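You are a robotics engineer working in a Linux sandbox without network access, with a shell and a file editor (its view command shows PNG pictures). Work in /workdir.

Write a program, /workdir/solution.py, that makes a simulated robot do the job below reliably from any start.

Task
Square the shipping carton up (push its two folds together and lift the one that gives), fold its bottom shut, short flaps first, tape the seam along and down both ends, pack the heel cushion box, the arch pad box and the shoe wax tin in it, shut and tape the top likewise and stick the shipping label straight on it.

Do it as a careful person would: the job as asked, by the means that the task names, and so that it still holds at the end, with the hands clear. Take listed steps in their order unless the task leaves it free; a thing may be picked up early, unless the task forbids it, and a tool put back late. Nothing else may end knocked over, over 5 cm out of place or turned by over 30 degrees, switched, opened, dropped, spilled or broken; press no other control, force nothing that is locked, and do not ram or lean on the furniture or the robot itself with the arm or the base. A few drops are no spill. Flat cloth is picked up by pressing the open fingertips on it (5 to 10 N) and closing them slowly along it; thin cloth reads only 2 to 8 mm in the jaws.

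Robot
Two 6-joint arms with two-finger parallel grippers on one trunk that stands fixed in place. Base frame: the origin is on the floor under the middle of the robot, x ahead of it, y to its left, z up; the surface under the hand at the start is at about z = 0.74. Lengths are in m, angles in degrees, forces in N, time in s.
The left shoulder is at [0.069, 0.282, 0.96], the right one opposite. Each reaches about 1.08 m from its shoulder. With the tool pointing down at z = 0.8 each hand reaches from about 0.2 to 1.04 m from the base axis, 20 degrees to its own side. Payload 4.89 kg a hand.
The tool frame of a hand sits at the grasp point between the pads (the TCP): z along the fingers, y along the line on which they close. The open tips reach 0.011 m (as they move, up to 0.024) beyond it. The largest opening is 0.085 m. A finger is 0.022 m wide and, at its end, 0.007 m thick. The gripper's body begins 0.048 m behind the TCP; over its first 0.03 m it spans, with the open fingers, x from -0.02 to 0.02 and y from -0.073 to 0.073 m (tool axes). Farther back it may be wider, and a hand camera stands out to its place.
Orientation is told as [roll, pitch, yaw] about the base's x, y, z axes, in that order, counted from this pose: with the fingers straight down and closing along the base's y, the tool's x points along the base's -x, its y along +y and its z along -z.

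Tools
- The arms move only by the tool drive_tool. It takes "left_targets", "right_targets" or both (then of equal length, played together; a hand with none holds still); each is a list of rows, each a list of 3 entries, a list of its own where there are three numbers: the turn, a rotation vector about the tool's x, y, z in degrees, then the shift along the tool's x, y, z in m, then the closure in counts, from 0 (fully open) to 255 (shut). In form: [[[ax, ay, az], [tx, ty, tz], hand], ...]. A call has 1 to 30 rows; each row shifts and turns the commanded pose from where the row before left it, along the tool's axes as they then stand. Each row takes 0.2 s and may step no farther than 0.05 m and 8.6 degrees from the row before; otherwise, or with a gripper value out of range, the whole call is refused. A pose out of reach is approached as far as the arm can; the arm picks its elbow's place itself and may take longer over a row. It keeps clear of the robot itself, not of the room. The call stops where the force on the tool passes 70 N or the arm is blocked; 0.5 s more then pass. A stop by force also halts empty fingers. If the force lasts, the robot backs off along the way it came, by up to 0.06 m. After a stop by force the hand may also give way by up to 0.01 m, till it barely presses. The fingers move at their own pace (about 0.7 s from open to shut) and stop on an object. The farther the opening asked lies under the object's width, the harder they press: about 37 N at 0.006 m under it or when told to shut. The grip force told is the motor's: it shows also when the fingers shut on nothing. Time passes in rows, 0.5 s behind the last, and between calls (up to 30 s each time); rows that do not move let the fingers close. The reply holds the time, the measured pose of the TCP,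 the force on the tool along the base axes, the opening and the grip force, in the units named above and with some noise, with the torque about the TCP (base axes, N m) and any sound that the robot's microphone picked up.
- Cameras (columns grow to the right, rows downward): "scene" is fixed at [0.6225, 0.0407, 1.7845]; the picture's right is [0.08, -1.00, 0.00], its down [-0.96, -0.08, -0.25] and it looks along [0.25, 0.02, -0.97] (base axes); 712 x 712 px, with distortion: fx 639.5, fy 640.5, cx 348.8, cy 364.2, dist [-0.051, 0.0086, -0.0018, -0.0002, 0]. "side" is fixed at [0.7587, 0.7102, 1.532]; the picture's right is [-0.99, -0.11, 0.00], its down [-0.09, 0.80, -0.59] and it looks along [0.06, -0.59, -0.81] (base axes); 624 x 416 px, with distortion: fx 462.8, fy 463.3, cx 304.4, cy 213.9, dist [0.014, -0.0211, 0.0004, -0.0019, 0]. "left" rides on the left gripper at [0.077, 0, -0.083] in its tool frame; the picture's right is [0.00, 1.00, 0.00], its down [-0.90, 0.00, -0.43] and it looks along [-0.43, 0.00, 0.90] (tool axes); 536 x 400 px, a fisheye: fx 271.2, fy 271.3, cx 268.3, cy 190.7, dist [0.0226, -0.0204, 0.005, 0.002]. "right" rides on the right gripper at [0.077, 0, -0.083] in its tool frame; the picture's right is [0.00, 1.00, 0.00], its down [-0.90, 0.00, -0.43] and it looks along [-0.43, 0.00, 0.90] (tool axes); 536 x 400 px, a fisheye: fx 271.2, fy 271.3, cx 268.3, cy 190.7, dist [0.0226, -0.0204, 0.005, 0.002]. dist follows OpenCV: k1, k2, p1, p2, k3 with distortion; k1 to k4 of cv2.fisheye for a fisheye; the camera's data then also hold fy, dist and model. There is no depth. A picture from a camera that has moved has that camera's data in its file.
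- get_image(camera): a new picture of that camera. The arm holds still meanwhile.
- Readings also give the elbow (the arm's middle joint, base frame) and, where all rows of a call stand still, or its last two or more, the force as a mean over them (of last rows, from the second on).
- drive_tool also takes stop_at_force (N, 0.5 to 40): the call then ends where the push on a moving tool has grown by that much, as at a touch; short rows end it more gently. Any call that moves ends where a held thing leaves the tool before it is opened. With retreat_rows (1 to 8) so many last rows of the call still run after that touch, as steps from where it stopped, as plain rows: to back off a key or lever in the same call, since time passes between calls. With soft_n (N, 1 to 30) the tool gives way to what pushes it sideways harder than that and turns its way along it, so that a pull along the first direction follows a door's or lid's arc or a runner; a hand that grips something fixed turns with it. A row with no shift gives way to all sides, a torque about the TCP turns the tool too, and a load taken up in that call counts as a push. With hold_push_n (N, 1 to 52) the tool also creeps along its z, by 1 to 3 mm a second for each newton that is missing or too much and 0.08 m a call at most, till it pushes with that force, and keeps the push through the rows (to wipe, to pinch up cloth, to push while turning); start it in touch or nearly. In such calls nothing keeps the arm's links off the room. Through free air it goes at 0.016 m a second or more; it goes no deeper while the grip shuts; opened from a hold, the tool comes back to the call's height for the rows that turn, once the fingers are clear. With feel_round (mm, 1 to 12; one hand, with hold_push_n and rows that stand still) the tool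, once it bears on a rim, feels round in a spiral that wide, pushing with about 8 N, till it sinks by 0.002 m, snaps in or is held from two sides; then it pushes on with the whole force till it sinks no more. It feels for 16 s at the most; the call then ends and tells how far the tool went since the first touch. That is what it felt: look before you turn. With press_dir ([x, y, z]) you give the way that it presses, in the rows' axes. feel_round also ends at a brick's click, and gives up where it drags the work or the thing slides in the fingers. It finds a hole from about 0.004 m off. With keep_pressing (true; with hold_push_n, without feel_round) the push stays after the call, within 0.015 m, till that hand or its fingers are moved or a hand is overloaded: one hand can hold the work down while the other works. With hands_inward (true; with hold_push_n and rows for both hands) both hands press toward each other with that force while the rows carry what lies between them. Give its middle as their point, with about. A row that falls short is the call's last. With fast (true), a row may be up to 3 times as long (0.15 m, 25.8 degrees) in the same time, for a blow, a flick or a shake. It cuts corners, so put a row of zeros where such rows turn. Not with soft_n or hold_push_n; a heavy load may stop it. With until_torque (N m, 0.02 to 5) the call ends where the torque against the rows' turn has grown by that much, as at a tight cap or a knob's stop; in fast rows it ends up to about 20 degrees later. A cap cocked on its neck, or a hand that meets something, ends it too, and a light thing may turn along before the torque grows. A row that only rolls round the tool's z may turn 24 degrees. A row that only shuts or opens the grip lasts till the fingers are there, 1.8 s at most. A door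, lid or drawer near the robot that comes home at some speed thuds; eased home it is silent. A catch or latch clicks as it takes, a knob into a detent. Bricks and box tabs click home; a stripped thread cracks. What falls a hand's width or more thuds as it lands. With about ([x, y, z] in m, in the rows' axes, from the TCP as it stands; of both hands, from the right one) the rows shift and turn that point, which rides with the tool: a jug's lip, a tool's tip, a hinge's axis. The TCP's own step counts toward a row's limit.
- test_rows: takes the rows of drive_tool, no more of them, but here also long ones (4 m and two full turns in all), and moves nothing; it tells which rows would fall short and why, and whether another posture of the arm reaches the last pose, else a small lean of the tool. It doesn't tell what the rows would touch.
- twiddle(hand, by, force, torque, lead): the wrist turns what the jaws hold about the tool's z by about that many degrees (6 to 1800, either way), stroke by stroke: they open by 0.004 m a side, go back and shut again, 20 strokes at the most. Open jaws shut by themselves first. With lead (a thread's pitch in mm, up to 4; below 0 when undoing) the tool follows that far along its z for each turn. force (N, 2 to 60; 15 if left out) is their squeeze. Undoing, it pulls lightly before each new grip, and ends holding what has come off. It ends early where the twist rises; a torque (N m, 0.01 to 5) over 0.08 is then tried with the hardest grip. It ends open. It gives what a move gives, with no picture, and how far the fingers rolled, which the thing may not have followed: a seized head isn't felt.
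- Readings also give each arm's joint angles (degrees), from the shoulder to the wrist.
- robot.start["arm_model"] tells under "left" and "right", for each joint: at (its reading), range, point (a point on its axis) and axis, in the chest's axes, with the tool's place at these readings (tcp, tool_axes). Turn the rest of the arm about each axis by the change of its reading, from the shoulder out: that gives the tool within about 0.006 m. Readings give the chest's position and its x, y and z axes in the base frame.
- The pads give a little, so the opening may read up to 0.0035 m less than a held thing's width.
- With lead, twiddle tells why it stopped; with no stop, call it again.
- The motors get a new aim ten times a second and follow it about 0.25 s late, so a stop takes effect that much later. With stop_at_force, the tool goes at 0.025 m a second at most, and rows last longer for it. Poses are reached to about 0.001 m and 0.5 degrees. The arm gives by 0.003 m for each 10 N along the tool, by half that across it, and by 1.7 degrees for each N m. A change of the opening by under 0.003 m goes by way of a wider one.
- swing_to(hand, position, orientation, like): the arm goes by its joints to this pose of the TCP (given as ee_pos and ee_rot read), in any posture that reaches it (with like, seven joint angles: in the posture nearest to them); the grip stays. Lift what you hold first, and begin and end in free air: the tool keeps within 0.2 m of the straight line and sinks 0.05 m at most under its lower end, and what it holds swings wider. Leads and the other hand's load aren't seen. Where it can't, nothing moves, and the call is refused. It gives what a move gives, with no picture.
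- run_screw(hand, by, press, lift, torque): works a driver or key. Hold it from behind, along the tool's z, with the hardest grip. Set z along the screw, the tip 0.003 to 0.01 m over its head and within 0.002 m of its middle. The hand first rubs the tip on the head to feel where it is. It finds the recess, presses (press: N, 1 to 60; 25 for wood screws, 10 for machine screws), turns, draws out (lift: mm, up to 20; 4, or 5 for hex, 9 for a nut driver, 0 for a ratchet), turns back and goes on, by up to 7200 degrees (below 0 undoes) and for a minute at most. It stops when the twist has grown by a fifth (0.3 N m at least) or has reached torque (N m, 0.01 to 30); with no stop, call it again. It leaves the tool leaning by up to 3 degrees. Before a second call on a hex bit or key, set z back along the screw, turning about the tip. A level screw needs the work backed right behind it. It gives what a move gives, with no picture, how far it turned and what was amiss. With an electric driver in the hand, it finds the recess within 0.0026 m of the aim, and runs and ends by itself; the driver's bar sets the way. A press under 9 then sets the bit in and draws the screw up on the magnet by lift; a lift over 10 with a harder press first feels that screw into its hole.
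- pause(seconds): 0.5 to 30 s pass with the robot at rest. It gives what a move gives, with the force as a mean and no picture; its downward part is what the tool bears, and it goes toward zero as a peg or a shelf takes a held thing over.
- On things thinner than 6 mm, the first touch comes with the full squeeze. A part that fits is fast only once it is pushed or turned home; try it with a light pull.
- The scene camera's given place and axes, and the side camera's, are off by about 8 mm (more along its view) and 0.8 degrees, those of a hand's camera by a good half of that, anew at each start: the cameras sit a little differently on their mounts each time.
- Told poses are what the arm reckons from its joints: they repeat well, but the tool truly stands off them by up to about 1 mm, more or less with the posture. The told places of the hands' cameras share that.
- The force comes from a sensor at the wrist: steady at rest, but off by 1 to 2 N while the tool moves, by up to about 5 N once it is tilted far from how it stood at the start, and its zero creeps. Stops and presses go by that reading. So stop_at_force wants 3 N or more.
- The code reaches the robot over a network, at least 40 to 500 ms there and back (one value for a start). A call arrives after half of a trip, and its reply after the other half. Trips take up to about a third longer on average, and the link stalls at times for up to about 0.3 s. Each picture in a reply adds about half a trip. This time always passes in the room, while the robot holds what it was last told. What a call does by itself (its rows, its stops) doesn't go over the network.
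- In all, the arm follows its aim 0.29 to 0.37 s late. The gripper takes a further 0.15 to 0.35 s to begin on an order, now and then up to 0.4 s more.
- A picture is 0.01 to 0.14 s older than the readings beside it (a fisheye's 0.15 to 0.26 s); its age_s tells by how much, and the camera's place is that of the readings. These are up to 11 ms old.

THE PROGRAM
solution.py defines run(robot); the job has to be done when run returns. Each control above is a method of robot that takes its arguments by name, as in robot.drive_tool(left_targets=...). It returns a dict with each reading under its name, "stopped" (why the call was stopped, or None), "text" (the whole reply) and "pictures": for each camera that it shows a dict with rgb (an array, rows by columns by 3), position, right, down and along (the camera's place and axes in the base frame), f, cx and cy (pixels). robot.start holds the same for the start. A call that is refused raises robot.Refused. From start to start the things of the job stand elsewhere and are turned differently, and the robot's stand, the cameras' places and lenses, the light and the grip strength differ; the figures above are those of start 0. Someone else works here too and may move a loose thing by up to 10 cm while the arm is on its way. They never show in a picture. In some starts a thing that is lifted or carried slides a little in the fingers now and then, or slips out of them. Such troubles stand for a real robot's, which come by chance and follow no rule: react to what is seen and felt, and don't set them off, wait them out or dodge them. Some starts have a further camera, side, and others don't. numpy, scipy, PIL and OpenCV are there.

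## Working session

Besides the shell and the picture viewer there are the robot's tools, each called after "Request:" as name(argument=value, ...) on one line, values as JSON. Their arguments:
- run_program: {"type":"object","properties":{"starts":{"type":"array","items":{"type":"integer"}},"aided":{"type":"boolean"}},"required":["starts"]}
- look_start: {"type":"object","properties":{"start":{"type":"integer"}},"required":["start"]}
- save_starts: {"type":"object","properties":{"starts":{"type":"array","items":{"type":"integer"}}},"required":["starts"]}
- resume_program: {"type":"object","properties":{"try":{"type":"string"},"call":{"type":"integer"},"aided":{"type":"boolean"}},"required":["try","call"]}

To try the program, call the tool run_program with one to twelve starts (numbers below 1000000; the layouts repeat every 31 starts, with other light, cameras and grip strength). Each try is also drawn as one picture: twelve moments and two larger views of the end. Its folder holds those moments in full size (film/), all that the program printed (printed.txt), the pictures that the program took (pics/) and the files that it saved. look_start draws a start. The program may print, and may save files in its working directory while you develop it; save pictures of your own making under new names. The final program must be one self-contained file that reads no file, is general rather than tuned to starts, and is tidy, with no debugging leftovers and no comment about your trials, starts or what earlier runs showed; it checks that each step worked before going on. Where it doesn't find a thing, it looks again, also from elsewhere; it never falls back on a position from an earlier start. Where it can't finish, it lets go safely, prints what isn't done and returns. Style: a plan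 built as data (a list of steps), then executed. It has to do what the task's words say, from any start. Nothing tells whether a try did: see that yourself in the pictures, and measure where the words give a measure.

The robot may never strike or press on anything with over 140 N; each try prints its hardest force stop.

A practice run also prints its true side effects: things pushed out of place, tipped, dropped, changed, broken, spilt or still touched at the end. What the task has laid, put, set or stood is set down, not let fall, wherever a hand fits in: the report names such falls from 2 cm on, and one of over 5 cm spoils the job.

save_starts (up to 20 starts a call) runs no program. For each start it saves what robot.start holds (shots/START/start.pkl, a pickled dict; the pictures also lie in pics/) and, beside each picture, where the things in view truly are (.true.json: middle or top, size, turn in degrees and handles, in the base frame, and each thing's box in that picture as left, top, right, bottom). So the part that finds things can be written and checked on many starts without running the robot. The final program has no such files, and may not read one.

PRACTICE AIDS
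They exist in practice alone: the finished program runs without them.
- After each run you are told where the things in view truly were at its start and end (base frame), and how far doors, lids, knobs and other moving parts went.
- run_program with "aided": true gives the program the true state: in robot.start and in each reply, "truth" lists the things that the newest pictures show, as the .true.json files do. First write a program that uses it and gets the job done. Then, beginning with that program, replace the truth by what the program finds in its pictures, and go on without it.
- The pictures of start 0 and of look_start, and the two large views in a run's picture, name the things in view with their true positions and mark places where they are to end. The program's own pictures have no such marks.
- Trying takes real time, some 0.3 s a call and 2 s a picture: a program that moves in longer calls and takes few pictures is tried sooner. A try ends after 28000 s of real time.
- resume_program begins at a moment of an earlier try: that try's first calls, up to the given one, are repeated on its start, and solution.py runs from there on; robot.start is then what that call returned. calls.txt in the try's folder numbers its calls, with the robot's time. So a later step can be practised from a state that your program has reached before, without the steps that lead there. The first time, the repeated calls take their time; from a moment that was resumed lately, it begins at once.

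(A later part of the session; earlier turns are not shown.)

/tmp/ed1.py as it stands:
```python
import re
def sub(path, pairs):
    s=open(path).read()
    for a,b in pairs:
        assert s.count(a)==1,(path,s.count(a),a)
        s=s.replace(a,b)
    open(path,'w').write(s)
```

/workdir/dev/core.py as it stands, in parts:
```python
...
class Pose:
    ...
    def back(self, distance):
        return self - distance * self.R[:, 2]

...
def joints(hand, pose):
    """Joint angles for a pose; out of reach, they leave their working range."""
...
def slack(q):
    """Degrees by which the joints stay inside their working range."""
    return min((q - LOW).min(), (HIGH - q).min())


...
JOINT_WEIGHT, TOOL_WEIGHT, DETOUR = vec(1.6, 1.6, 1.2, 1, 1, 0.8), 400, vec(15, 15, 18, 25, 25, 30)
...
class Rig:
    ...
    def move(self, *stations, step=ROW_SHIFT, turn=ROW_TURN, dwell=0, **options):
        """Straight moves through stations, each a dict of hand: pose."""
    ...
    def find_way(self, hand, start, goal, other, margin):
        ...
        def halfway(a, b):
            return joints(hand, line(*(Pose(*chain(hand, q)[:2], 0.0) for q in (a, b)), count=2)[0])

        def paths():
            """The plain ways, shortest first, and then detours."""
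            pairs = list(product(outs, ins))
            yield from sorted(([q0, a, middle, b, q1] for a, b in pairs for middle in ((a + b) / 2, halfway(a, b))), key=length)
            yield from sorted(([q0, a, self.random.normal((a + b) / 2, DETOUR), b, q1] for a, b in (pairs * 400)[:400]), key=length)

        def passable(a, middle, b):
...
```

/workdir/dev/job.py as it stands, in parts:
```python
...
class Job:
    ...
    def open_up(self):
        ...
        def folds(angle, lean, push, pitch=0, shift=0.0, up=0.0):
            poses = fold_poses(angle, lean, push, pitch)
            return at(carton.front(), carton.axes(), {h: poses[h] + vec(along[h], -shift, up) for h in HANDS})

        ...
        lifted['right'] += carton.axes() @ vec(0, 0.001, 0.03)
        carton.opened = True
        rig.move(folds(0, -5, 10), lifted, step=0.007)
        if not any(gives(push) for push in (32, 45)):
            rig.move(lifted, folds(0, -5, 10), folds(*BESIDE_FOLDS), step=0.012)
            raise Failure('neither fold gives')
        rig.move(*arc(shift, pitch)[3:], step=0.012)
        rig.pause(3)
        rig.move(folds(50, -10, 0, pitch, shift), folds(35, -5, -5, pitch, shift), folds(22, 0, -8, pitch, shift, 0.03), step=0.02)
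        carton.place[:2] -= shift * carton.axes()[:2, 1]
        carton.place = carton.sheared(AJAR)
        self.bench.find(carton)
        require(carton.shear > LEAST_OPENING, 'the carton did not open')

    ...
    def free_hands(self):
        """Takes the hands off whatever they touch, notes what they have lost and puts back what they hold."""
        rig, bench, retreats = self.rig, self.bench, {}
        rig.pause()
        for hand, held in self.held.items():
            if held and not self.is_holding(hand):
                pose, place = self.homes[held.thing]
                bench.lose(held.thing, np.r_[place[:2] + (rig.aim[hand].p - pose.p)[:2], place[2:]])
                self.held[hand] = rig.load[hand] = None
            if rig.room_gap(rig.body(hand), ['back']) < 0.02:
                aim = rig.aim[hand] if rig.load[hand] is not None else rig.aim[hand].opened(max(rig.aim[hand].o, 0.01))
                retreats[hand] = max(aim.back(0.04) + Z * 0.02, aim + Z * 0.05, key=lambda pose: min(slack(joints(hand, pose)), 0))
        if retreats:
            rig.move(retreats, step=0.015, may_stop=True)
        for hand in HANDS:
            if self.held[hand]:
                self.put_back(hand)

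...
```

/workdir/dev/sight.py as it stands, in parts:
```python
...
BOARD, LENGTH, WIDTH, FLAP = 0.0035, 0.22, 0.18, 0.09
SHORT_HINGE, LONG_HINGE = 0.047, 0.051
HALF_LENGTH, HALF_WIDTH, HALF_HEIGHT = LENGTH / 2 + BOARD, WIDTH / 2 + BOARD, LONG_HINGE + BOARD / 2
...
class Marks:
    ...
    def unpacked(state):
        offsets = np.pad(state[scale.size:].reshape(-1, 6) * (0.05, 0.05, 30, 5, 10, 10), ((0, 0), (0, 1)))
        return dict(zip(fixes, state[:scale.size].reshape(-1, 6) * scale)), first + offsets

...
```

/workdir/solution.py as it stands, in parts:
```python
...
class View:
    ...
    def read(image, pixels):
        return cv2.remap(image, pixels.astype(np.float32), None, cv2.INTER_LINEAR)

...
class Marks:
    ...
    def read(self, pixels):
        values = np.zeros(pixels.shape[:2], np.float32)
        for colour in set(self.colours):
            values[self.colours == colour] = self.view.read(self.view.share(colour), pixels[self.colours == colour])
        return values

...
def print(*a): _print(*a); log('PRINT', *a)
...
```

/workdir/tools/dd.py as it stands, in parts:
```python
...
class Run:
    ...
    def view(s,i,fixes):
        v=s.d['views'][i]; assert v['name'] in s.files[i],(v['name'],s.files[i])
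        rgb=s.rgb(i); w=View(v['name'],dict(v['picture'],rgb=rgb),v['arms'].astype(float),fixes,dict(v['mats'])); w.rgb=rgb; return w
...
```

```bash
cd /workdir; cat dev/scene.py
```

```text
# ------------------------------------------------------------------ looking

CAMERA_AT = vec(0.077, 0, -0.083)
BENCH = Blocks([block(vec(1.1, 0, TABLE - 0.1), (1.05, 3, 0.2))])
UNSEEN_THINGS = Blocks([block(vec(1.1, 0, TABLE), (1.05, 3, 0.3))])
WHOLE_BENCH = vec(0.8, 0, TABLE), (0.24, 0.6)
AZIMUTHS = {'left': (150, 110, 185, 80), 'right': (235, 265, 200, 290)}


def camera_pose(eye, target, o=OPEN):
    """The pose in which a hand's camera looks from eye at target, past the fingers."""
    z = unit(target - eye)
    R = frame(z, -z * (1, 1, 0)) @ rot(Y, 19)
    return Pose(eye - R @ CAMERA_AT, R, o)


def overview(hands):
    """Poses from which the hands' cameras see the whole bench, and leave it free to the scene camera."""
    return {h: camera_pose(vec(0.55, 0.03 + 0.3 * SIDE[h], 1.2), vec(0.82, 0.03 + 0.28 * SIDE[h], TABLE)) for h in hands}


def back_of_bench(x, y):
    """What the arms keep out of: the instruction card and the stand, behind x and to the right of y."""
    return Blocks([block(vec(x + 0.2, y - 1, 0.9), (0.4, 2, 0.32)), block(vec(1.35, 0, 0.9), (0.4, 3, 0.32))])


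class Bench:
    """The things of the job, and the looking that keeps their places up to date."""

    def __init__(self, rig):
        self.rig, self.mats = rig, {}
        self.fixes = {name: np.zeros(6) for name in CAMERA_SLACK}
        self.carton = Carton('carton', 0.8, 0.03, 0, 2, *FLAPS_OPEN, LYING)
        self.gun = Gun('tape gun', 0, 0, 90, 0)
        self.feeder = Feeder('label feeder', 0, 0, 0, FEEDER_HEIGHT)
        self.board = OrderBoard('order board')
        self.goods = {article.name: article for article in (
            Article('heel cushion box', (0.11, 0.052, 0.036), 'blue'),
            Article('arch pad box', (0.12, 0.046, 0.03), 'yellow'),
            Tin('shoe wax tin', (0.055, 0.055, 0.025), 'red'))}
        self.things, self.settled, self.missing, self.sightings = [], [], [], []
        self.gun_at_first, self.surveyed, self.side = None, False, 0
        self.back = 1.02, 1.0
        rig.room = {'bench': UNSEEN_THINGS, 'back': back_of_bench(*self.back)}

    def map_room(self):
        """Tells the arms what stands around them; the bench is free at least as far back as the gun lies."""
        depth = all_corners(self.gun.parts())[:, 0].max() if self.gun in self.things else 0
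        self.rig.room = {thing.name: Blocks([part.corners for part in thing.parts()]) for thing in self.things}
        self.rig.room.update(bench=BENCH, back=back_of_bench(max(self.back[0], depth), self.back[1]))

    def shoot(self, *cameras):
        rig = self.rig
        rig.settle([hand for hand in HANDS if hand in cameras and rig.load[hand] is None])
        arms = [arm_balls(h, joints(h, rig.measured(h)), rig.opening(h)) for h in HANDS]
        loaded = np.vstack(arms + [rig.body(h) for h in HANDS])
        return [View(name, rig.robot.get_image(camera=name)['pictures'][name],
                     np.vstack(arms) if name in HANDS else loaded, self.fixes, self.mats) for name in cameras]

    def others(self, thing):
        return [part for other in self.things if other is not thing for part in other.parts()]

    def grounded(self, thing, place):
        """A thing's place; that of an article gets the height of what it would stand on there."""
        if not (isinstance(thing, Article) and self.surveyed):
            return place
        on_board = (np.abs((place[:2] - self.board.place[:2]) @ self.board.axes()[:2, :2]) < ORDER_BOARD[:2] / 2).all()
        return np.r_[place[:3], ORDER_BOARD[2] * on_board, place[4:]]

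    def lose(self, thing, place):
        """Notes that a thing has left a hand, and where it is likely to lie."""
        thing.elsewhere, thing.place, thing.dropped = [thing.place], place, True
        self.things.append(thing)
        self.missing.append(thing)

    def locate(self, thing, views, rigid=False, region=None):
        """Fits a thing to the views, near its last place or anywhere in a region; tells whether it is there.

        A rigid fit only follows a thing of known shape, and leaves one that is out of view where it was."""
        others = self.others(thing)

        def fits(places):
            starts = places if rigid else [start for place in places for start in thing.postures(place)]
            return [refine(thing, self.grounded(thing, start), views, others, rigid) for start in starts]

        if region:
            fit, areas = Fit(thing.place, 0, 0, 0), [(np.r_[region[0][:2], thing.place[2:]], region[1])]
        else:
            fit, *rivals = fits([thing.place] + ([] if rigid else thing.other_shapes()))
            if rigid and fit.seen < 25:
                return True
            fit = best_fit(fit, rivals, 0.05)
            areas = [(place, (0.13, 0.13)) for place in (fit.place, *thing.elsewhere)]
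        for area in areas:
            if fit.share < 0.75:
                fit = best_fit(fit, [found for found in fits(search(thing, views, *area)) if found.firmness >= 6], 0.1)
        if fit.share < thing.least_share - 0.1 * rigid or (fit.firmness < 6 and not rigid):
            return False
        thing.place, thing.elsewhere = self.grounded(thing, fit.place), []
        return True

    def notice(self, thing, views):
        """Takes note if a thing that happens to be in view has been moved."""
        fit = refine(thing, thing.place, views, self.others(thing), rigid=True)
        if fit.seen > 40 and (fit.share < 0.6 or not thing.is_near(fit.place, 0.01, 5)):
            self.locate(thing, views)

    def viewpoints(self, target, hands, turn=0, azimuths=AZIMUTHS, away=0.26, up=0.32):
        """Poses from which the hands' cameras see a point."""
        rig, goals = self.rig, {}
        for hand in hands:
            other = OTHER[hand]
            beside = {other: goals.get(other, rig.aim[other])} if other in goals or other not in hands else {}
            poses = [camera_pose(target + yawed(a) @ X * away * far + Z * up, target)
                     for far in (1, 0.7) for a in np.roll(azimuths[hand], -turn)]
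            with suppress(Failure):
                goals[hand] = rig.choose(poses, lambda pose: [{hand: pose, **beside}])
        require(goals, 'there is no room to look from')
        return goals

    def find(self, thing):
        """Looks at a thing with the empty hands, from other sides if it isn't found; returns the views."""
        self.map_room()
        hands = [hand for hand in HANDS if self.rig.load[hand] is None]
        for turn in range(3):
            goals = overview(hands) if turn == 1 else self.viewpoints(thing.middle(), hands, turn // 2 + self.side)
            self.rig.travel(goals)
            views = self.shoot('scene', *goals)
            if self.locate(thing, views) or (turn and self.locate(thing, views, region=WHOLE_BENCH)):
                for other in self.things:
                    if other is not thing and other not in self.settled + self.missing:
                        self.notice(other, views)
                self.map_room()
                return views
        raise Failure('the %s is not to be seen' % thing.name)

    def approach(self, thing, goals, margin=0.025):
        """Brings hands to poses near a thing and makes sure that it is still there; returns the views."""
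        before = thing.place.copy()
        self.rig.travel(goals, margin)
        views = self.shoot('scene', *goals)
        stayed = self.locate(thing, views, rigid=True) and thing.is_near(before, 0.012, 5)
        self.map_room()
        if not stayed:
            self.missing.append(thing)
            raise Failure('the %s is no longer where it was' % thing.name)
        return views

    def is_packed(self, article):
        """Looks down into the open carton; tells whether an article's colour shows there."""
        carton = self.carton
        self.map_room()
        self.rig.travel(self.viewpoints(carton.foot(), ['left'], self.side, away=0.05, up=0.38))
        floor = np.mgrid[-0.1:0.101:0.002, -0.08:0.081:0.002, 0.03:0.031].T.reshape(1, -1, 3)
        return self.shoot('left')[0].cover(carton.foot() + floor @ carton.top()[1].T, article.colour) > 0.004

    def calibrate(self, views):
        """Adds views of the carton, as it stands now, to those that tell how the cameras sit."""
        model = copy(self.carton)
        self.sightings.append((model, views, self.others(self.carton)))
        calibrate(self.sightings, self.fixes)
        self.carton.place = model.place.copy()

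    def survey(self):
        """Finds everything on the bench, and with the flat carton's help how the cameras sit."""
        rig, carton = self.rig, self.carton
        self.things = []
        self.fixes.update({name: np.zeros(6) for name in CAMERA_SLACK})
        rig.travel(overview(HANDS))
        views = self.shoot('scene', *HANDS)
        carton.place = search(carton, views, np.r_[0.8, 0.03, 0, carton.place[3:]], (0.14, 0.26), 1)[0]
        for turn in (1, 2):
            azimuths = {'left': (105, 160, 130), 'right': (200, 255, 230)}
            rig.travel(self.viewpoints(carton.foot(), HANDS, turn - 1 + self.side, azimuths, 0.24, 0.37))
            views += self.shoot(*HANDS)
        self.sightings = []
        self.calibrate(views)
        require(refine(carton, carton.place, views).share > 0.75, 'the flat carton is not to be seen')
        self.things.append(carton)
        for side, things in ((-1, [self.gun, self.feeder]), (1, self.goods.values())):
            for thing in things:
                self.seek(thing, views, (carton.foot() + Y * 0.35 * side, (0.22, 0.26)))
        self.seek(self.board, views, (np.median([article.foot() for article in self.goods.values()], axis=0), (0.06, 0.06)))
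        self.back = max(1.02, self.gun.place[0] + 0.07), carton.place[1] + 0.27
        self.gun_at_first, self.surveyed = self.gun.place.copy(), True
        self.map_room()

    def seek(self, thing, views, region):
        """Finds a thing in a region: in these views, or else from other sides."""
        hand, turn = HANDS[int(region[0][1] < 0)], 0
        while not self.locate(thing, views, region=region):
            require(turn < 3, 'the %s is not to be seen' % thing.name)
            self.rig.travel(self.viewpoints(region[0], [hand], turn, up=0.4))
            views, turn = self.shoot('scene', hand), turn + 1
        self.things.append(thing)
```

```bash
cd /workdir; cat dev/sight.py
```

```text
# ------------------------------------------------------------------ shapes

BOARD, LENGTH, WIDTH, FLAP = 0.0035, 0.22, 0.18, 0.09
SHORT_HINGE, LONG_HINGE = 0.047, 0.051
HALF_LENGTH, HALF_WIDTH, HALF_HEIGHT = LENGTH / 2 + BOARD, WIDTH / 2 + BOARD, LONG_HINGE + BOARD / 2
LYING, BOTTOM_UP, TURNED, TOP_UP = 0, 90, 180, 270
FLAPS_OPEN, SHORT_FOLDED, LONG_FOLDED, FLAPS_SHUT = FLAP_STATES = (0, 0), (72, 0), (85, 50), (90, 90)
LABEL_LENGTH, LABEL_WIDTH, FEEDER_HEIGHT = 0.138, 0.092, 0.075
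ORDER_BOARD = vec(0.15, 0.22, 0.009)
ROLL, HANDLE, GUN_HEIGHT, ROLL_TOP = vec(-0.1063, 0.0623, 0), vec(-0.2324, 0.0346, 0), 0.029, 0.0266
SQUARE = np.array([[[-1, -1, z], [1, -1, z], [1, 1, z], [-1, 1, z]] for z in (-1, 1)]) / 2
ROUND = np.array([[[cosd(a), sind(a), z] for a in range(0, 360, 12)] for z in (-1, 1)]) / 2

Part = namedtuple('Part', 'corners colour outlined', defaults=(None, True))


def block(centre, size, R=EYE, form=SQUARE):
    return centre + (form * size) @ R.T


def placed(parts, origin, R):
    return [part._replace(corners=origin + part.corners @ R.T) for part in parts]


def all_corners(parts):
    return np.vstack([part.corners.reshape(-1, 3) for part in parts])


def carton_parts(shear, bottom, top):
    """Walls and flaps round the carton's middle: x toward its top, y along it, z from front to back."""
    slant = vec(0, -cosd(shear), sind(shear))
    parts = []
    for sign in (-1, 1):
        for is_long, along, out, middle in ((0, slant, np.cross(slant, X), Y * LENGTH / 2), (1, Y, Z, slant * WIDTH / 2)):
            length, hinge = (LENGTH, LONG_HINGE) if is_long else (WIDTH, SHORT_HINGE)
            out, middle = sign * out, sign * (middle + out * BOARD / 2)
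            parts.append(Part(block(middle, (2 * hinge, length + 0.002, BOARD), np.column_stack([X, along, out])), 'card'))
            for end, angles in ((-X, bottom), (X, top)):
                c, s = cosd(angles[is_long]), sind(angles[is_long])
                axes = np.column_stack([end * c - out * s, along, out * c + end * s])
                centre = middle + end * hinge + axes[:, 0] * FLAP / 2
                parts.append(Part(block(centre, (FLAP, length - 0.005, BOARD), axes), 'card'))
    return parts


class Thing:
    """Something on the bench: place is x, y, yaw and whatever else its shape depends on."""
    spread, grain, least_share = (0.05, 0.05, 30), 0.008, 0.6
    turns = np.arange(-90, 90, 12)

    def __init__(self, name, *place):
        self.name, self.place = name, np.array(place or (0, 0, 0), float)
        self.elsewhere, self.dropped = [], False

    def foot(self):
        return vec(self.place[0], self.place[1], TABLE)

    def middle(self):
        return all_corners(self.parts()).mean(0)

    def axes(self):
        return yawed(self.place[2])

    def parts(self, place=None):
        place = self.place if place is None else place
        return placed(self.shape(*place[3:]), vec(place[0], place[1], TABLE), yawed(place[2]))

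    def is_near(self, place, distance, angle):
        return np.linalg.norm(self.place[:2] - place[:2]) < distance and abs(wrap(self.place[2] - place[2])) < angle

    def spreads(self, rigid):
        """How far each part of its place is free to change in a fit; a rigid fit doesn't let it bend."""
        return self.spread

    def other_shapes(self):
        """Its place with each other shape that it might have."""
        return []

    def headings(self, place):
        """A place with each turn at which it is worth searching for."""
        return [np.r_[place[:2], place[2] + turn, place[3:]] for turn in self.turns]

    def postures(self, place):
        """A place with each posture in which it may have come to rest there."""
        return [place]

    def shape_in_hand(self):
        return self.shape(*self.place[3:])

    def sidestep(self):
        """How the open fingers, once they are down beside it, move to where they grip it."""
        return np.zeros(3)


class Carton(Thing):
    """Its place goes on with the angle between its walls, those of its upper flaps, and how far it is tipped."""
    grain, least_share, turns = 0.012, 0.5, np.arange(-48, 49, 8)
    opened, bottom_shut = False, False

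    shear = property(lambda self: self.place[3])
    flaps = property(lambda self: self.place[4:6])
    tipped = property(lambda self: self.place[6])

    def spreads(self, rigid):
        bends = (3 if self.bottom_shut else 15 * self.opened,) + (15 * self.is_standing(),) * 2
        return self.spread + (() if rigid else bends)

    def is_standing(self):
        return self.tipped in (BOTTOM_UP, TOP_UP)

    def shape(self, shear, short, long, tipped):
        bottom = (short, long) if tipped == BOTTOM_UP else (90 * self.bottom_shut,) * 2
        top = (short, long) if tipped == TOP_UP else (0, 0)
        return placed(carton_parts(shear, bottom, top), Z * self.height(shear, tipped), rot(Y, tipped))

    @staticmethod
    def height(shear, tipped):
        """How high the middle of its walls is over the bench."""
        return {BOTTOM_UP: LONG_HINGE + FLAP, TOP_UP: HALF_HEIGHT}.get(tipped, BOARD + WIDTH / 2 * sind(shear))

    def middle(self):
        return self.foot() + Z * self.height(self.shear, self.tipped)

    def front(self):
        """The middle of the wall on which it lies."""
        return self.foot() + self.axes()[:, 1] * WIDTH / 2 * cosd(self.shear)

    def sheared(self, shear):
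        """Its place with the walls at another angle."""
        foot = self.front() - self.axes()[:, 1] * WIDTH / 2 * cosd(shear)
        return np.r_[foot[:2], self.place[2], shear, self.place[4:]]

    def top(self):
        """Origin and axes of its upper face as it stands: x along the seam, y across it."""
        return self.middle() + Z * HALF_HEIGHT, yawed(self.place[2] + 90)

    def other_shapes(self):
        if self.is_standing():
            return [np.r_[self.place[:4], flaps, self.tipped] for flaps in FLAP_STATES if np.abs(self.flaps - flaps).max() > 15]
        return [self.sheared(shear) for shear in range(5, 100, 15) if self.opened and not self.bottom_shut]


class Article(Thing):
    """A box of the order; its place goes on with the height at which it stands and how far it has rolled over."""
    least_share, play, most_turn, righting = 0.45, (0.02, 0.003, 0.01, 15), 25, 0
    form, falls = SQUARE, ((0, 0), (0, 90))

    def __init__(self, name, size, colour):
        super().__init__(name, 0, 0, 0, ORDER_BOARD[2], 0)
        self.size, self.colour = np.array(size), 'printed ' + colour

    def extent(self, rolled):
        return np.abs(rot(X, rolled)) @ self.size

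    def shape(self, lift, rolled):
        return [Part(block(Z * (lift + self.extent(rolled)[2] / 2), self.size, rot(X, rolled), self.form), self.colour)]

    def postures(self, place):
        return [np.r_[place[:2], place[2] + turn, place[3], rolled] for turn, rolled in self.falls] if self.dropped else [place]

    def grip_turns(self):
        return 90, 270


class Tin(Article):
    spread, turns = (0.05, 0.05), np.zeros(1)
    form, falls = ROUND, ((0, 0), (0, 180), *product(range(0, 180, 15), [90]))

    def shape(self, lift, rolled):
        label = Part(block(Z * (lift + self.size[2]), (0.046, 0.046, 0.0004), form=ROUND), 'white')
        return super().shape(lift, rolled) + ([] if rolled else [label])

    def grip_turns(self):
        return super().grip_turns() if self.place[4] == 90 else range(0, 360, 15)


class OrderBoard(Thing):
    def shape(self):
        return [Part(block(Z * ORDER_BOARD[2] / 2, ORDER_BOARD), 'card')]


class Gun(Thing):
    """The tape gun on its side, placed by its roller: x toward its nose, y toward its blade.

    Its place goes on with how far it has rolled over. Overturned, its plate hides most of the roll's core."""
    turns, play, most_turn, righting = np.arange(-180, 180, 9), (0.01, 0.001, 0.001, 20), 8, 30

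    overturned = property(lambda self: self.place[3] > 0)

    def shape(self, rolled):
        core = block(ROLL + Z * ROLL_TOP * cosd(rolled), (0.0726, 0.0726, 0.0004), form=ROUND)
        parts = [Part(core[:, 2:14] if rolled else core, 'red'),
                 Part(block(HANDLE, (0.126, 0.0197, 0.0234)), 'red'),
                 Part(block(ROLL, (0.104, 0.104, 0.051), form=ROUND), None, False),
                 Part(block(vec(-0.131, 0.047, -0.028), (0.1, 0.06, 0.002)), None, False),
                 Part(block(vec(-0.02, 0.01, 0), (0.064, 0.044, 0.058)), None, False)]
        return placed(parts, *self.lie(rolled))

    @staticmethod
    def lie(rolled):
        """Where its roller is over the bench, and its axes; overturned, it has its nose a little up."""
        return Z * (GUN_HEIGHT + 0.0066 * bool(rolled)), rot(Y, -3 * bool(rolled)) @ rot(X, rolled)

    def headings(self, place):
        return [heading for posture in self.postures(place) for heading in Thing.headings(self, posture)]

    def postures(self, place):
        return [np.r_[place[:3], rolled] for rolled in (0, 180)] if self.dropped else [place]

    def shape_in_hand(self):
        return self.shape(0)[:1]

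    def spot(self, point, place=None):
        x, y, yaw, rolled = self.place if place is None else place
        origin, Q = self.lie(rolled)
        return vec(x, y, TABLE) + (origin + point @ Q.T) @ yawed(yaw).T

    def place_with(self, point, spot, yaw, rolled):
        """The place at which a point of it lies over a spot."""
        return np.r_[(spot - self.spot(point, (0, 0, yaw, rolled)))[:2], yaw, rolled]

    def sidestep(self):
        """The fingers come up against the roll, which keeps the gun from tipping between them."""
        return self.axes()[:, 0] * 0.009


class Label(Thing):
    """The shipping label; its place goes on with the height at which it lies."""
    turns = np.arange(-60, 61, 10)

    def shape(self, height):
        return [Part(block(Z * height, (LABEL_LENGTH, LABEL_WIDTH, 0.0004)), 'white')]


class Feeder(Label):
    """The label feeder, placed by the label that it holds out."""
    spread = Label.spread + (0.003,)

    def shape(self, height):
        body = block(vec(0.014, 0, height / 2 - 0.0005), (0.118, 0.12, height - 0.001))
        return super().shape(height) + [Part(body, None, False)]


class Held(Thing):
    """A thing in a hand; its place is how far it has slid along the tool's axes and turned between the pads."""

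    def __init__(self, thing, grasp, balls):
        super().__init__(thing.name, 0, 0, 0, 0)
        self.thing, self.pose, self.balls = thing, grasp, moved_balls(balls, *grasp.inverse())
        self.gripped, self.spread = placed(thing.shape_in_hand(), *grasp.inverse()), thing.play

    def load(self):
        """The room that it takes up, as balls in the tool frame."""
        return moved_balls(self.balls, self.place[:3], rot(Y, self.place[3]))

    def parts(self, place=None):
        place = self.place if place is None else place
        return placed(placed(self.gripped, place[:3], rot(Y, place[3])), self.pose.p, self.pose.R)

    def other_shapes(self):
        return [vec(0, 0, 0, turn) for turn in (-25, 25, -50, 50)]

    def carrying(self, pose):
        """The hand's pose that brings the thing to where this pose would, had it not slid."""
        R = pose.R @ rot(Y, -np.clip(self.place[3], -self.thing.righting, self.thing.righting))
        return Pose(pose.p - R @ (self.place[:3] * (1, 0, 1)), R, pose.o)


# ------------------------------------------------------------------ vision

COLOURS = {'card': (1, 0.5, 0, -0.12, 0.3), 'red': (1, -0.4, 0, 0.05, 0.55), 'yellow': (-0.3, 1, 0, 0.47, 0.77),
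           'blue': (-0.3, -1, 0, -0.15, 0.25), 'white': (0, -1, 1, -0.2, 0.3)}
MAT_TONE = vec(-0.3, 0.25, 0)
EDGE_BLEED = defaultdict(lambda: 0.55, {'printed red': -1.3})
CAMERA_SLACK = {'scene': (0.008, 0.8), 'left': (0.005, 0.5), 'right': (0.005, 0.5)}


def ramp(value, low, high):
    return np.clip((value - low) / (high - low), 0, 1)


def faces(corners):
    """Outward normals of a prism's sides, floor and lid, and a point of each."""
    low, high = corners
    edges = np.roll(low, -1, 0) - low
    lid = np.cross(edges[0], edges[1])
    normals, points = np.vstack([np.cross(edges, high[0] - low[0]), lid, lid]), np.vstack([low, low[0], high[0]])
    return normals * np.sign(((points - corners.mean((0, 1))) * normals).sum(1))[:, None], points


def ray_depths(eye, rays, corners):
    """How far each ray goes before it meets a prism."""
    normals, points = faces(corners)
    closing = rays @ normals.T
    depth = ((points - eye) * normals).sum(1) / np.where(closing == 0, 1e-30, closing)
    enter, leave = np.where(closing < 0, depth, 0).max(1), np.where(closing < 0, np.inf, depth).min(1)
    return np.where(enter < leave, enter, np.inf)


class View:
    """A picture, its camera, and a mask of where the arms leave it free."""

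    def __init__(self, name, picture, arms, fixes, mats):
        self.name, self.fixes, self.maps = name, fixes, {}
        self.told = np.array(picture['position']), np.array([picture[k] for k in ('right', 'down', 'along')])
        self.focus, self.centre = vec(picture['f'], picture.get('fy', picture['f'])), vec(picture['cx'], picture['cy'])
        self.fisheye = picture.get('model') == 'fisheye'
        self.dist = np.r_[picture.get('dist', []), np.zeros(5)]
        logs = np.log(cv2.GaussianBlur(np.asarray(picture['rgb'], np.float32), (0, 0), 0.8) + 4)
        self.tone = logs @ np.array([[1, 0, 0], [-1, 1, 1], [0, -1, 0]], np.float32)
        self.free = self.mask(arms)
        if name not in mats:
            mats[name] = self.mat_tone()
        self.tone += (MAT_TONE - mats[name]).astype(np.float32)

    def pose(self, fix=None):
        fix = self.fixes[self.name] if fix is None else fix
        position, axes = self.told
        return position + fix[:3] @ axes, Rotation.from_rotvec(fix[3:], degrees=True).as_matrix() @ axes

    def project(self, points, fix=None):
        position, axes = self.pose(fix)
        x, y, z = np.moveaxis((points - position) @ axes.T, -1, 0)
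        k = self.dist
        if self.fisheye:
            r = np.hypot(x, y) + 1e-12
            a = np.arctan2(r, z)
            b = np.minimum(a * a, 1.8)
            scale = a * (1 + b * (k[0] + b * (k[1] + b * (k[2] + b * k[3])))) / r
            flat = x * scale, y * scale
        else:
            x, y = x / np.maximum(z, 1e-3), y / np.maximum(z, 1e-3)
            b = np.minimum(x * x + y * y, 1)
            scale = 1 + b * (k[0] + b * (k[1] + b * k[4]))
            flat = x * scale + 2 * k[2] * x * y + k[3] * (b + 2 * x * x), y * scale + k[2] * (b + 2 * y * y) + 2 * k[3] * x * y
        return np.stack(flat, -1) * self.focus + self.centre

    def mask(self, arms):
        free = np.zeros(self.tone.shape[:2], np.uint8)
        cv2.circle(free, tuple(self.centre.astype(int)), int(self.focus[0] * (1.03 if self.fisheye else 2)), 1, -1)
        free[:3], free[-3:], free[:, :3], free[:, -3:] = 0, 0, 0, 0
        eye, axes = self.pose()
        rays = arms[:, :3] - eye
        distance = np.linalg.norm(rays, axis=1)
        ahead = (rays @ axes[2] > 0.3 * distance) & (distance > arms[:, 3] + 0.015)
        rays, radius = rays[ahead] / distance[ahead, None], ((arms[:, 3] + 0.004) / distance + 0.008)[ahead]
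        across = np.cross(rays, axes[0])
        rims = rays[:, None] + 2 * radius[:, None, None] * (ROUND[0, ::3, :2] @ np.stack([across, np.cross(rays, across)], 1))
        for rim in self.project(eye + rims):
            cv2.fillConvexPoly(free, rim.clip(-5000, 5000).astype(np.int32), 0)
        return free.astype(np.float32)

    def mat_tone(self):
        """The colour of the green bench mat, which serves as the white balance."""
        grid = np.stack(np.meshgrid(np.arange(0.62, 1.0, 0.01), np.arange(-0.55, 0.6, 0.01), TABLE), -1).reshape(-1, 1, 3)
        pixels = self.project(grid)
        tones = self.read(self.tone, pixels)[self.read(self.free, pixels) > 0.5]
        tones = tones[(tones[:, 1] > np.median(tones[:, 1]) - 0.25) & (tones[:, 2] > np.median(tones[:, 2]) - 0.8)]
        return np.median(tones[tones[:, 0] < np.percentile(tones[:, 0], 40)], axis=0)

    @staticmethod
    def read(image, pixels):
        return cv2.remap(image, pixels.astype(np.float32), None, cv2.INTER_LINEAR)

    def share(self, colour):
        """For each pixel, from 0 to 1, how much it shows of a colour."""
        if colour not in self.maps and colour.startswith('printed '):
            ground = self.share(colour.split()[1])
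            near = cv2.dilate(cv2.blur(ground, (3, 3)), cv2.getStructuringElement(cv2.MORPH_ELLIPSE, (25, 25)))
            both = np.maximum(ground, self.share('white') * ramp(near, 0.2, 0.6))
            self.maps[colour] = cv2.morphologyEx(both, cv2.MORPH_CLOSE, np.ones((3, 3), np.uint8))
        elif colour not in self.maps:
            *weights, low, high = COLOURS[colour]
            lit = ramp(self.tone[..., 2] + np.maximum(self.tone[..., 0], 0)
                       + np.maximum(-self.tone[..., 1], 0), -1.3, -0.9)
            self.maps[colour] = (ramp(self.tone @ np.array(weights), low, high) * lit).astype(np.float32)
        return self.maps[colour]

    def cover(self, points, colour):
        """How much of a colour shows at some points, on average."""
        pixels = self.project(points)
        return (self.read(self.share(colour), pixels) * self.read(self.free, pixels)).mean()

    def tape_contrast(self, points, normal):
        """How much more amber the inner two of four points on a face are than the outer two; None if they aren't seen."""
        pixels = self.project(points[None])
        if unit(self.pose()[0] - points[1]) @ normal < 0.25 or self.read(self.free, pixels).min() < 0.5:
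            return None
        amber = self.read(cv2.blur(self.tone[..., 1], (3, 3)), pixels)[0]
        return amber[1:3].min() - amber[::3].mean()

    def outline(self, parts, others=(), spacing=0.008):
        """Points where a shape stands out against its background, as shares between two of its corners."""
        eye, rows, first = self.pose()[0], [], 0
        for index, part in enumerate(parts):
            n = part.corners.shape[1]
            if part.outlined:
                normals, points = faces(part.corners)
                front, flat = ((eye - points) * normals).sum(1) > 0, part.corners.reshape(-1, 3)
                for i in range(n):
                    j = (i + 1) % n
                    for a, b, face in ((i, j, n), (n + i, n + j, n + 1), (j, n + j, j)):
                        count = int(np.linalg.norm(flat[a] - flat[b]) / spacing + 0.6) if front[i] != front[face] else 0
                        rows += [(first + a, first + b, (c + 0.5) / count, index) for c in range(count)]
            first += 2 * n
        marks = Marks(self, np.array(rows).reshape(-1, 4), parts)
        colours = np.array([str(part.colour) for part in parts])
        keep = np.ones(len(rows), bool)
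        for offset in (0.5, 3):
            rays = marks.points + marks.outward * (offset * marks.pixel)[:, None] - eye
            for part in parts:
                depth = ray_depths(eye, rays, part.corners)
                keep &= (depth == np.inf) | ((depth > 0.97) & (colours[marks.part] != str(part.colour)))
            for part in others:
                keep &= ray_depths(eye, rays, part.corners) > 0.97
        return Marks(self, marks.rows[keep], parts)


class Marks:
    """Outline points of a shape in one view, and where the picture shows an edge near each."""

    def __init__(self, view, rows, parts):
        self.view, self.rows, self.part = view, rows, rows[:, 3].astype(int)
        self.colours = np.array([str(part.colour) for part in parts])[self.part]
        corners = all_corners(parts)
        self.points = self.at(corners)
        rays = self.points - view.pose()[0]
        self.pixel = np.linalg.norm(rays, axis=1) / view.focus[0]
        self.along = corners[rows[:, 1].astype(int)] - self.points
        outward = np.cross(self.along, rays)
        middles = np.array([part.corners.mean((0, 1)) for part in parts])[self.part]
        side = np.sign(((self.points - middles) * outward).sum(1))
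        self.outward = outward * (side / np.linalg.norm(outward, axis=1))[:, None]

    def at(self, corners):
        a, b = corners[self.rows[:, 0].astype(int)], corners[self.rows[:, 1].astype(int)]
        return a + (b - a) * self.rows[:, 2:3]

    def read(self, pixels):
        values = np.zeros(pixels.shape[:2], np.float32)
        for colour in set(self.colours):
            values[self.colours == colour] = self.view.read(self.view.share(colour), pixels[self.colours == colour])
        return values

    def measure(self, reach):
        """Looks for the edge within reach of each point."""
        view, count = self.view, len(self.rows)
        start = view.project(self.points)
        tangent = view.project(self.points + 0.01 * self.along) - start
        tangent /= np.linalg.norm(tangent, axis=1)[:, None] + 1e-12
        self.normal = tangent[:, ::-1] * (1, -1)
        self.normal *= np.sign(((view.project(self.points + 0.001 * self.outward) - start) * self.normal).sum(1))[:, None]
        steps = np.clip(reach / self.pixel, 3, 40)[:, None] * np.linspace(-2, 2, 49)
        pixels = start[:, None] + steps[..., None] * self.normal[:, None]
        profile = sum(self.read(pixels + shift * tangent[:, None]) for shift in (-1.5, 0, 1.5)) / 3
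        sums = np.cumsum(profile, axis=1)
        middle = np.arange(12, 37)
        narrow, wide = ((2 * sums[:, middle] - sums[:, middle - w] - sums[:, middle + w] - profile[:, middle]
                         + profile[:, middle - w]) / w for w in (4, 11))
        best = np.argmax(np.minimum(narrow * 1.5, wide) * (1 - 0.3 * np.linspace(-1, 1, 25) ** 2) + 0.3 * narrow, axis=1)
        index = np.arange(count)
        near = (best + 12)[:, None] + np.arange(-9, 9)
        drop = np.maximum(profile[index[:, None], near] - profile[index[:, None], near + 1], 0) ** 1.5
        drop *= np.hanning(20)[1:-1]
        offset = ((steps[index[:, None], near] + steps[index[:, None], near + 1]) / 2 * drop).sum(1) / (drop.sum(1) + 1e-9)
        self.edge = start + (offset - [EDGE_BLEED[colour] for colour in self.colours])[:, None] * self.normal
        self.seen = view.read(view.free, pixels[:, 16:33:8]).min(1) > 0.5
        self.found = self.seen & (wide[index, best] > 0.25)
        return self

    def errors(self, corners, fix=None):
        """Distances in pixels between the shape's outline and the edges found."""
        return ((self.view.project(self.at(corners), fix) - self.edge) * self.normal).sum(1)[self.found]


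Fit = namedtuple('Fit', 'place share firmness seen')


def measured_marks(views, parts, others, reach):
    marks = [view.outline(parts, others) for view in views]
    return [m.measure(reach) for m in marks if len(m.rows)]


def refine(thing, place, views, others=(), rigid=False):
    """Fits a thing's outline to the pictures; tells how much of it agrees and how firmly that fixes the place."""
    spread = np.array(thing.spreads(rigid), float)
    loose = np.flatnonzero(spread)
    start, offsets = np.array(place, float), np.zeros(len(loose))

    def moved(offsets):
        result = start.copy()
        result[loose] += offsets * spread[loose]
        return result

    for reach in (0.016, 0.008, 0.004):
        marks = measured_marks(views, thing.parts(moved(offsets)), others, reach)
        if sum(m.found.sum() for m in marks) < 8:
            return Fit(start, 0, 0, sum(m.seen.sum() for m in marks))

        def errors(offsets):
            corners = all_corners(thing.parts(moved(offsets)))
            return np.concatenate([m.errors(corners) for m in marks] + [offsets * reach * 400])

        result = least_squares(errors, offsets, loss='soft_l1', f_scale=reach * 100, max_nfev=8, x_scale='jac')
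        offsets = result.x.clip(-1.6, 1.6)
    place = moved(offsets)
    corners = all_corners(thing.parts(place))
    good = [np.abs(m.errors(corners)) < np.maximum(1.3, 0.0025 / m.pixel[m.found]) for m in marks]
    normals = np.vstack([m.outward[m.found][g] for m, g in zip(marks, good)])[:, :2]
    seen = sum(m.seen.sum() for m in marks)
    return Fit(place, len(normals) / seen, np.linalg.eigvalsh(normals.T @ normals)[0], seen)


def best_fit(fit, rivals, lead):
    """A fit, unless a rival agrees clearly better with the pictures."""
    return max([fit, *rivals], key=lambda one: one.share * one.seen / (one.seen + 10) + lead * (one is fit))


def search(thing, views, centre, extent, count=3):
    """The few places round a central one at which the pictures look most like the thing."""
    headings = thing.headings(centre)
    xs, ys = (np.arange(c - e, c + e + 1e-6, thing.grain) for c, e in zip(centre, extent))
    shifts = np.stack(np.meshgrid(xs - centre[0], ys - centre[1], 0.0, indexing='ij'), -1).reshape(-1, 3)
    scores = np.zeros((len(headings), len(shifts)))
    for score, heading in zip(scores, headings):
        parts = thing.parts(heading)
        for view in views:
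            marks = view.outline(parts)
            if len(marks.rows):
                marks = Marks(view, marks.rows[::len(marks.rows) // 28 + 1], parts)
                inner, outer = (view.project((marks.points + side * thing.grain * marks.outward)[:, None] + shifts)
                                for side in (-0.8, 0.8))
                score += ((marks.read(inner) - marks.read(outer)) * view.read(view.free, outer)).mean(0)
    places = []
    for _ in range(count):
        i, j = np.unravel_index(scores.argmax(), scores.shape)
        places.append(np.r_[centre[:2] + shifts[j, :2], headings[i][2:]])
        scores[:, np.linalg.norm(shifts - shifts[j], axis=1) < 3 * thing.grain] = -1
    return places


def calibrate(sightings, fixes):
    """Finds how the cameras truly sit. A sighting is a model of the carton, some views of it and what else they show."""
    scale = np.array([np.repeat(CAMERA_SLACK[name], 3) for name in fixes])
    first = np.array([carton.place for carton, _, _ in sightings])

    def unpacked(state):
        offsets = np.pad(state[scale.size:].reshape(-1, 6) * (0.05, 0.05, 30, 5, 10, 10), ((0, 0), (0, 1)))
        return dict(zip(fixes, state[:scale.size].reshape(-1, 6) * scale)), first + offsets

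    def errors(state):
        trial, places = unpacked(state)
        corners = [all_corners(carton.parts(place)) for (carton, _, _), place in zip(sightings, places)]
        pixels = np.concatenate([m.errors(c, trial[m.view.name]) for c, some in zip(corners, marks) for m in some])
        return np.r_[pixels / (1 + (pixels / (300 * reach)) ** 2) ** 0.25, 2 * state]

    state = np.r_[(np.array(list(fixes.values())) / scale).ravel(), np.zeros(6 * len(sightings))]
    for reach in [0.04] * (len(sightings) == 1) + [0.02, 0.008, 0.004, 0.003]:
        marks = [measured_marks(views, carton.parts(), others, reach) for carton, views, others in sightings]
        state = least_squares(errors, state, max_nfev=8, x_scale='jac').x
        trial, places = unpacked(state)
        fixes.update(trial)
        for (carton, _, _), place in zip(sightings, places):
            carton.place = place
```

```bash
cd /workdir; cat /tmp/mig.py; cat tools/mk.sh; cat tools/ends.py; python3 tools/ends.py 061_start254 061_start255 061_start256 061_start258 061_start259 061_start260; ls v
```

```text
def MIGRATE(d):
    b = d['bench']
    if getattr(b, 'gun_at_first', None) is None: b.gun_at_first = copy(b.gun)
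    if isinstance(b.gun_at_first, Gun): b.gun_at_first = np.r_[b.gun_at_first.place[:3], 0]
    if len(b.gun.place) == 3: b.gun.place = np.r_[b.gun.place, 0]
    if isinstance(b.back, Blocks): b.back = (b.back.middle[0][0][0] - 0.2, b.back.middle[0][0][1] + 1)
    for t, (pose, place) in list(d['homes'].items()):
        if t is b.gun and len(place) == 3: d['homes'][t] = pose, np.r_[place, 0]
#!/bin/bash
# mk.sh [extra files]: builds solution.py
cd /workdir; cat dev/core.py dev/sight.py dev/scene.py dev/job.py "$@" > solution.py; python3 -m py_compile solution.py && echo built $(wc -l < solution.py) lines
exec(open('/workdir/tools/dd.py').read())
ims=[]
for name in sys.argv[1:]:
    R=Run(name)
    idx=[i for i,f in enumerate(R.fits) if isinstance(f['thing'],Carton)]
    th,views,others,f=R.fit(idx[-1]); th.place=f['true'] if f['true'] is not None else f['result']; o,Q=th.top()
    best=min([v for v in views if v.name!='scene'] or views,key=lambda v:np.linalg.norm(v.project(o)-np.array(v.rgb.shape[1::-1])/2))
    im=rectify(best,o,Q[:,1],Q[:,0],(-0.11,0.11),(-0.15,0.15),0.001).copy()
    cv2.putText(im,name[9:],(5,15),0,0.5,(255,255,0),1); ims.append(im)
montage(ims,6)
a.png
b.png
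card.png
gun.png
l1.png
l2.png
mont0.png
mont1.png
mont2.png
```

View /workdir/v/a.png

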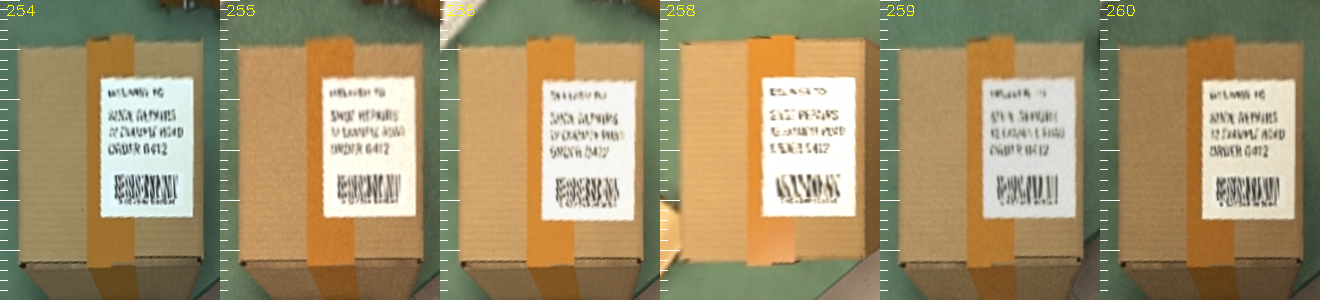

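```bash
cd /workdir; tools/mk.sh; awk '{ if (length($0) > 130) print FILENAME": "FNR": "length($0) }' solution.py; python3 -m pyflakes solution.py 2>&1 | head; python3 - <<'E'
import ast,re,collections
src=open('/workdir/solution.py').read()
t=ast.parse(src)
names=set()
for n in ast.walk(t):
    if isinstance(n,(ast.FunctionDef,ast.ClassDef)): names.add(n.name)
    if isinstance(n,ast.Name) and isinstance(n.ctx,ast.Store): names.add(n.id)
    if isinstance(n,ast.Attribute) and isinstance(n.ctx,ast.Store): names.add(n.attr)
    if isinstance(n,ast.arg): names.add(n.arg)
    if isinstance(n,(ast.Import,ast.ImportFrom)):
        for a in n.names: names.add(a.asname or a.name)
for x in sorted(names):
    if len(re.findall(r'\b%s\b'%re.escape(x),src))<2: print('once:',x)
E
grep -n -i -E "open\(|start [0-9]|trial|debug|TODO" solution.py
```

```text
built 2079 lines
solution.py: 428: 132
solution.py: 1450: 131
solution.py: 1992: 131
python3.13: No module named pyflakes
once: HALF_WIDTH
once: __add__
once: __sub__
once: run
1012:        trial, places = unpacked(state)
1014:        pixels = np.concatenate([m.errors(c, trial[m.view.name]) for c, some in zip(corners, marks) for m in some])
1021:        trial, places = unpacked(state)
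1022:        fixes.update(trial)
```

```bash
cd /workdir; cat > /tmp/ed_tidy.py <<'E'
exec(open('/tmp/ed1.py').read().split('\nsub(')[0])
sub('dev/sight.py',[
("HALF_LENGTH, HALF_WIDTH, HALF_HEIGHT = LENGTH / 2 + BOARD, WIDTH / 2 + BOARD, LONG_HINGE + BOARD / 2","HALF_LENGTH, HALF_HEIGHT = LENGTH / 2 + BOARD, LONG_HINGE + BOARD / 2"),
("""        trial, places = unpacked(state)
        corners""","""        mounts, places = unpacked(state)
        corners"""),
("trial[m.view.name]","mounts[m.view.name]"),
("""        trial, places = unpacked(state)
        fixes.update(trial)""","""        mounts, places = unpacked(state)
        fixes.update(mounts)"""),
])
sub('dev/core.py',[
("""            yield from sorted(([q0, a, middle, b, q1] for a, b in pairs for middle in ((a + b) / 2, halfway(a, b))), key=length)
            yield from sorted(([q0, a, self.random.normal((a + b) / 2, DETOUR), b, q1] for a, b in (pairs * 400)[:400]), key=length)
""","""            plain = ([q0, a, middle, b, q1] for a, b in pairs for middle in ((a + b) / 2, halfway(a, b)))
            detours = ([q0, a, self.random.normal((a + b) / 2, DETOUR), b, q1] for a, b in (pairs * 400)[:400])
            yield from sorted(plain, key=length)
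            yield from sorted(detours, key=length)
"""),
])
sub('dev/job.py',[
("""        rig.move(folds(50, -10, 0, pitch, shift), folds(35, -5, -5, pitch, shift), folds(22, 0, -8, pitch, shift, 0.03), step=0.02)
""","""        easing = folds(50, -10, 0, pitch, shift), folds(35, -5, -5, pitch, shift), folds(22, 0, -8, pitch, shift, 0.03)
        rig.move(*easing, step=0.02)
"""),
("""                retreats[hand] = max(aim.back(0.04) + Z * 0.02, aim + Z * 0.05, key=lambda pose: min(slack(joints(hand, pose)), 0))
""","""                ways_out = aim.back(0.04) + Z * 0.02, aim + Z * 0.05
                retreats[hand] = max(ways_out, key=lambda pose: min(slack(joints(hand, pose)), 0))
"""),
])
E
python3 /tmp/ed_tidy.py; grep -rn HALF_WIDTH dev/dbg.py tools/*.py | head; tools/mk.sh; awk '{ if (length($0) > 130) print FILENAME": "FNR": "length($0) }' solution.py; mkdir -p bak/dev_063; cp dev/{core,sight,scene,job}.py bak/dev_063/; cp solution.py bak/solution_063.py; (SEED=1 timeout 200 python3 tools/dry2.py 3 2>&1 | tail -8); head -c 300 solution.py; cmp solution.py bak/solution_063.py
```

```text
built 2083 lines
   !! pack the shoe wax tin | seize 1616  {'l-shoe wax tin': -0.0155}
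   !! pack the shoe wax tin | pack 1907  {'l-carton': 0.0006}
   !! pack the shoe wax tin | set_down 1665  {'l-carton': 0.0006}
   !! tape the top | seize 1614  {'r-tape gun': 0.0001}
   !! tape the top | seize 1616  {'r-tape gun': -0.0107}
   !! put the gun back | put_back 1685  {'r-tape gun': -0.0033}
   !! peel the label off the feeder | peel_label 1936  {'r-label feeder': 0.0004}
   calls 196 pics 119 sim 679 cpu 38.2
import re
from collections import Counter, defaultdict, namedtuple
from contextlib import suppress
from copy import copy
from itertools import product

import cv2
import numpy as np
from scipy.optimize import least_squares
from scipy.spatial.transform import Rotation

X, Y, Z = np.eye(3)
EYE = np.ey
```

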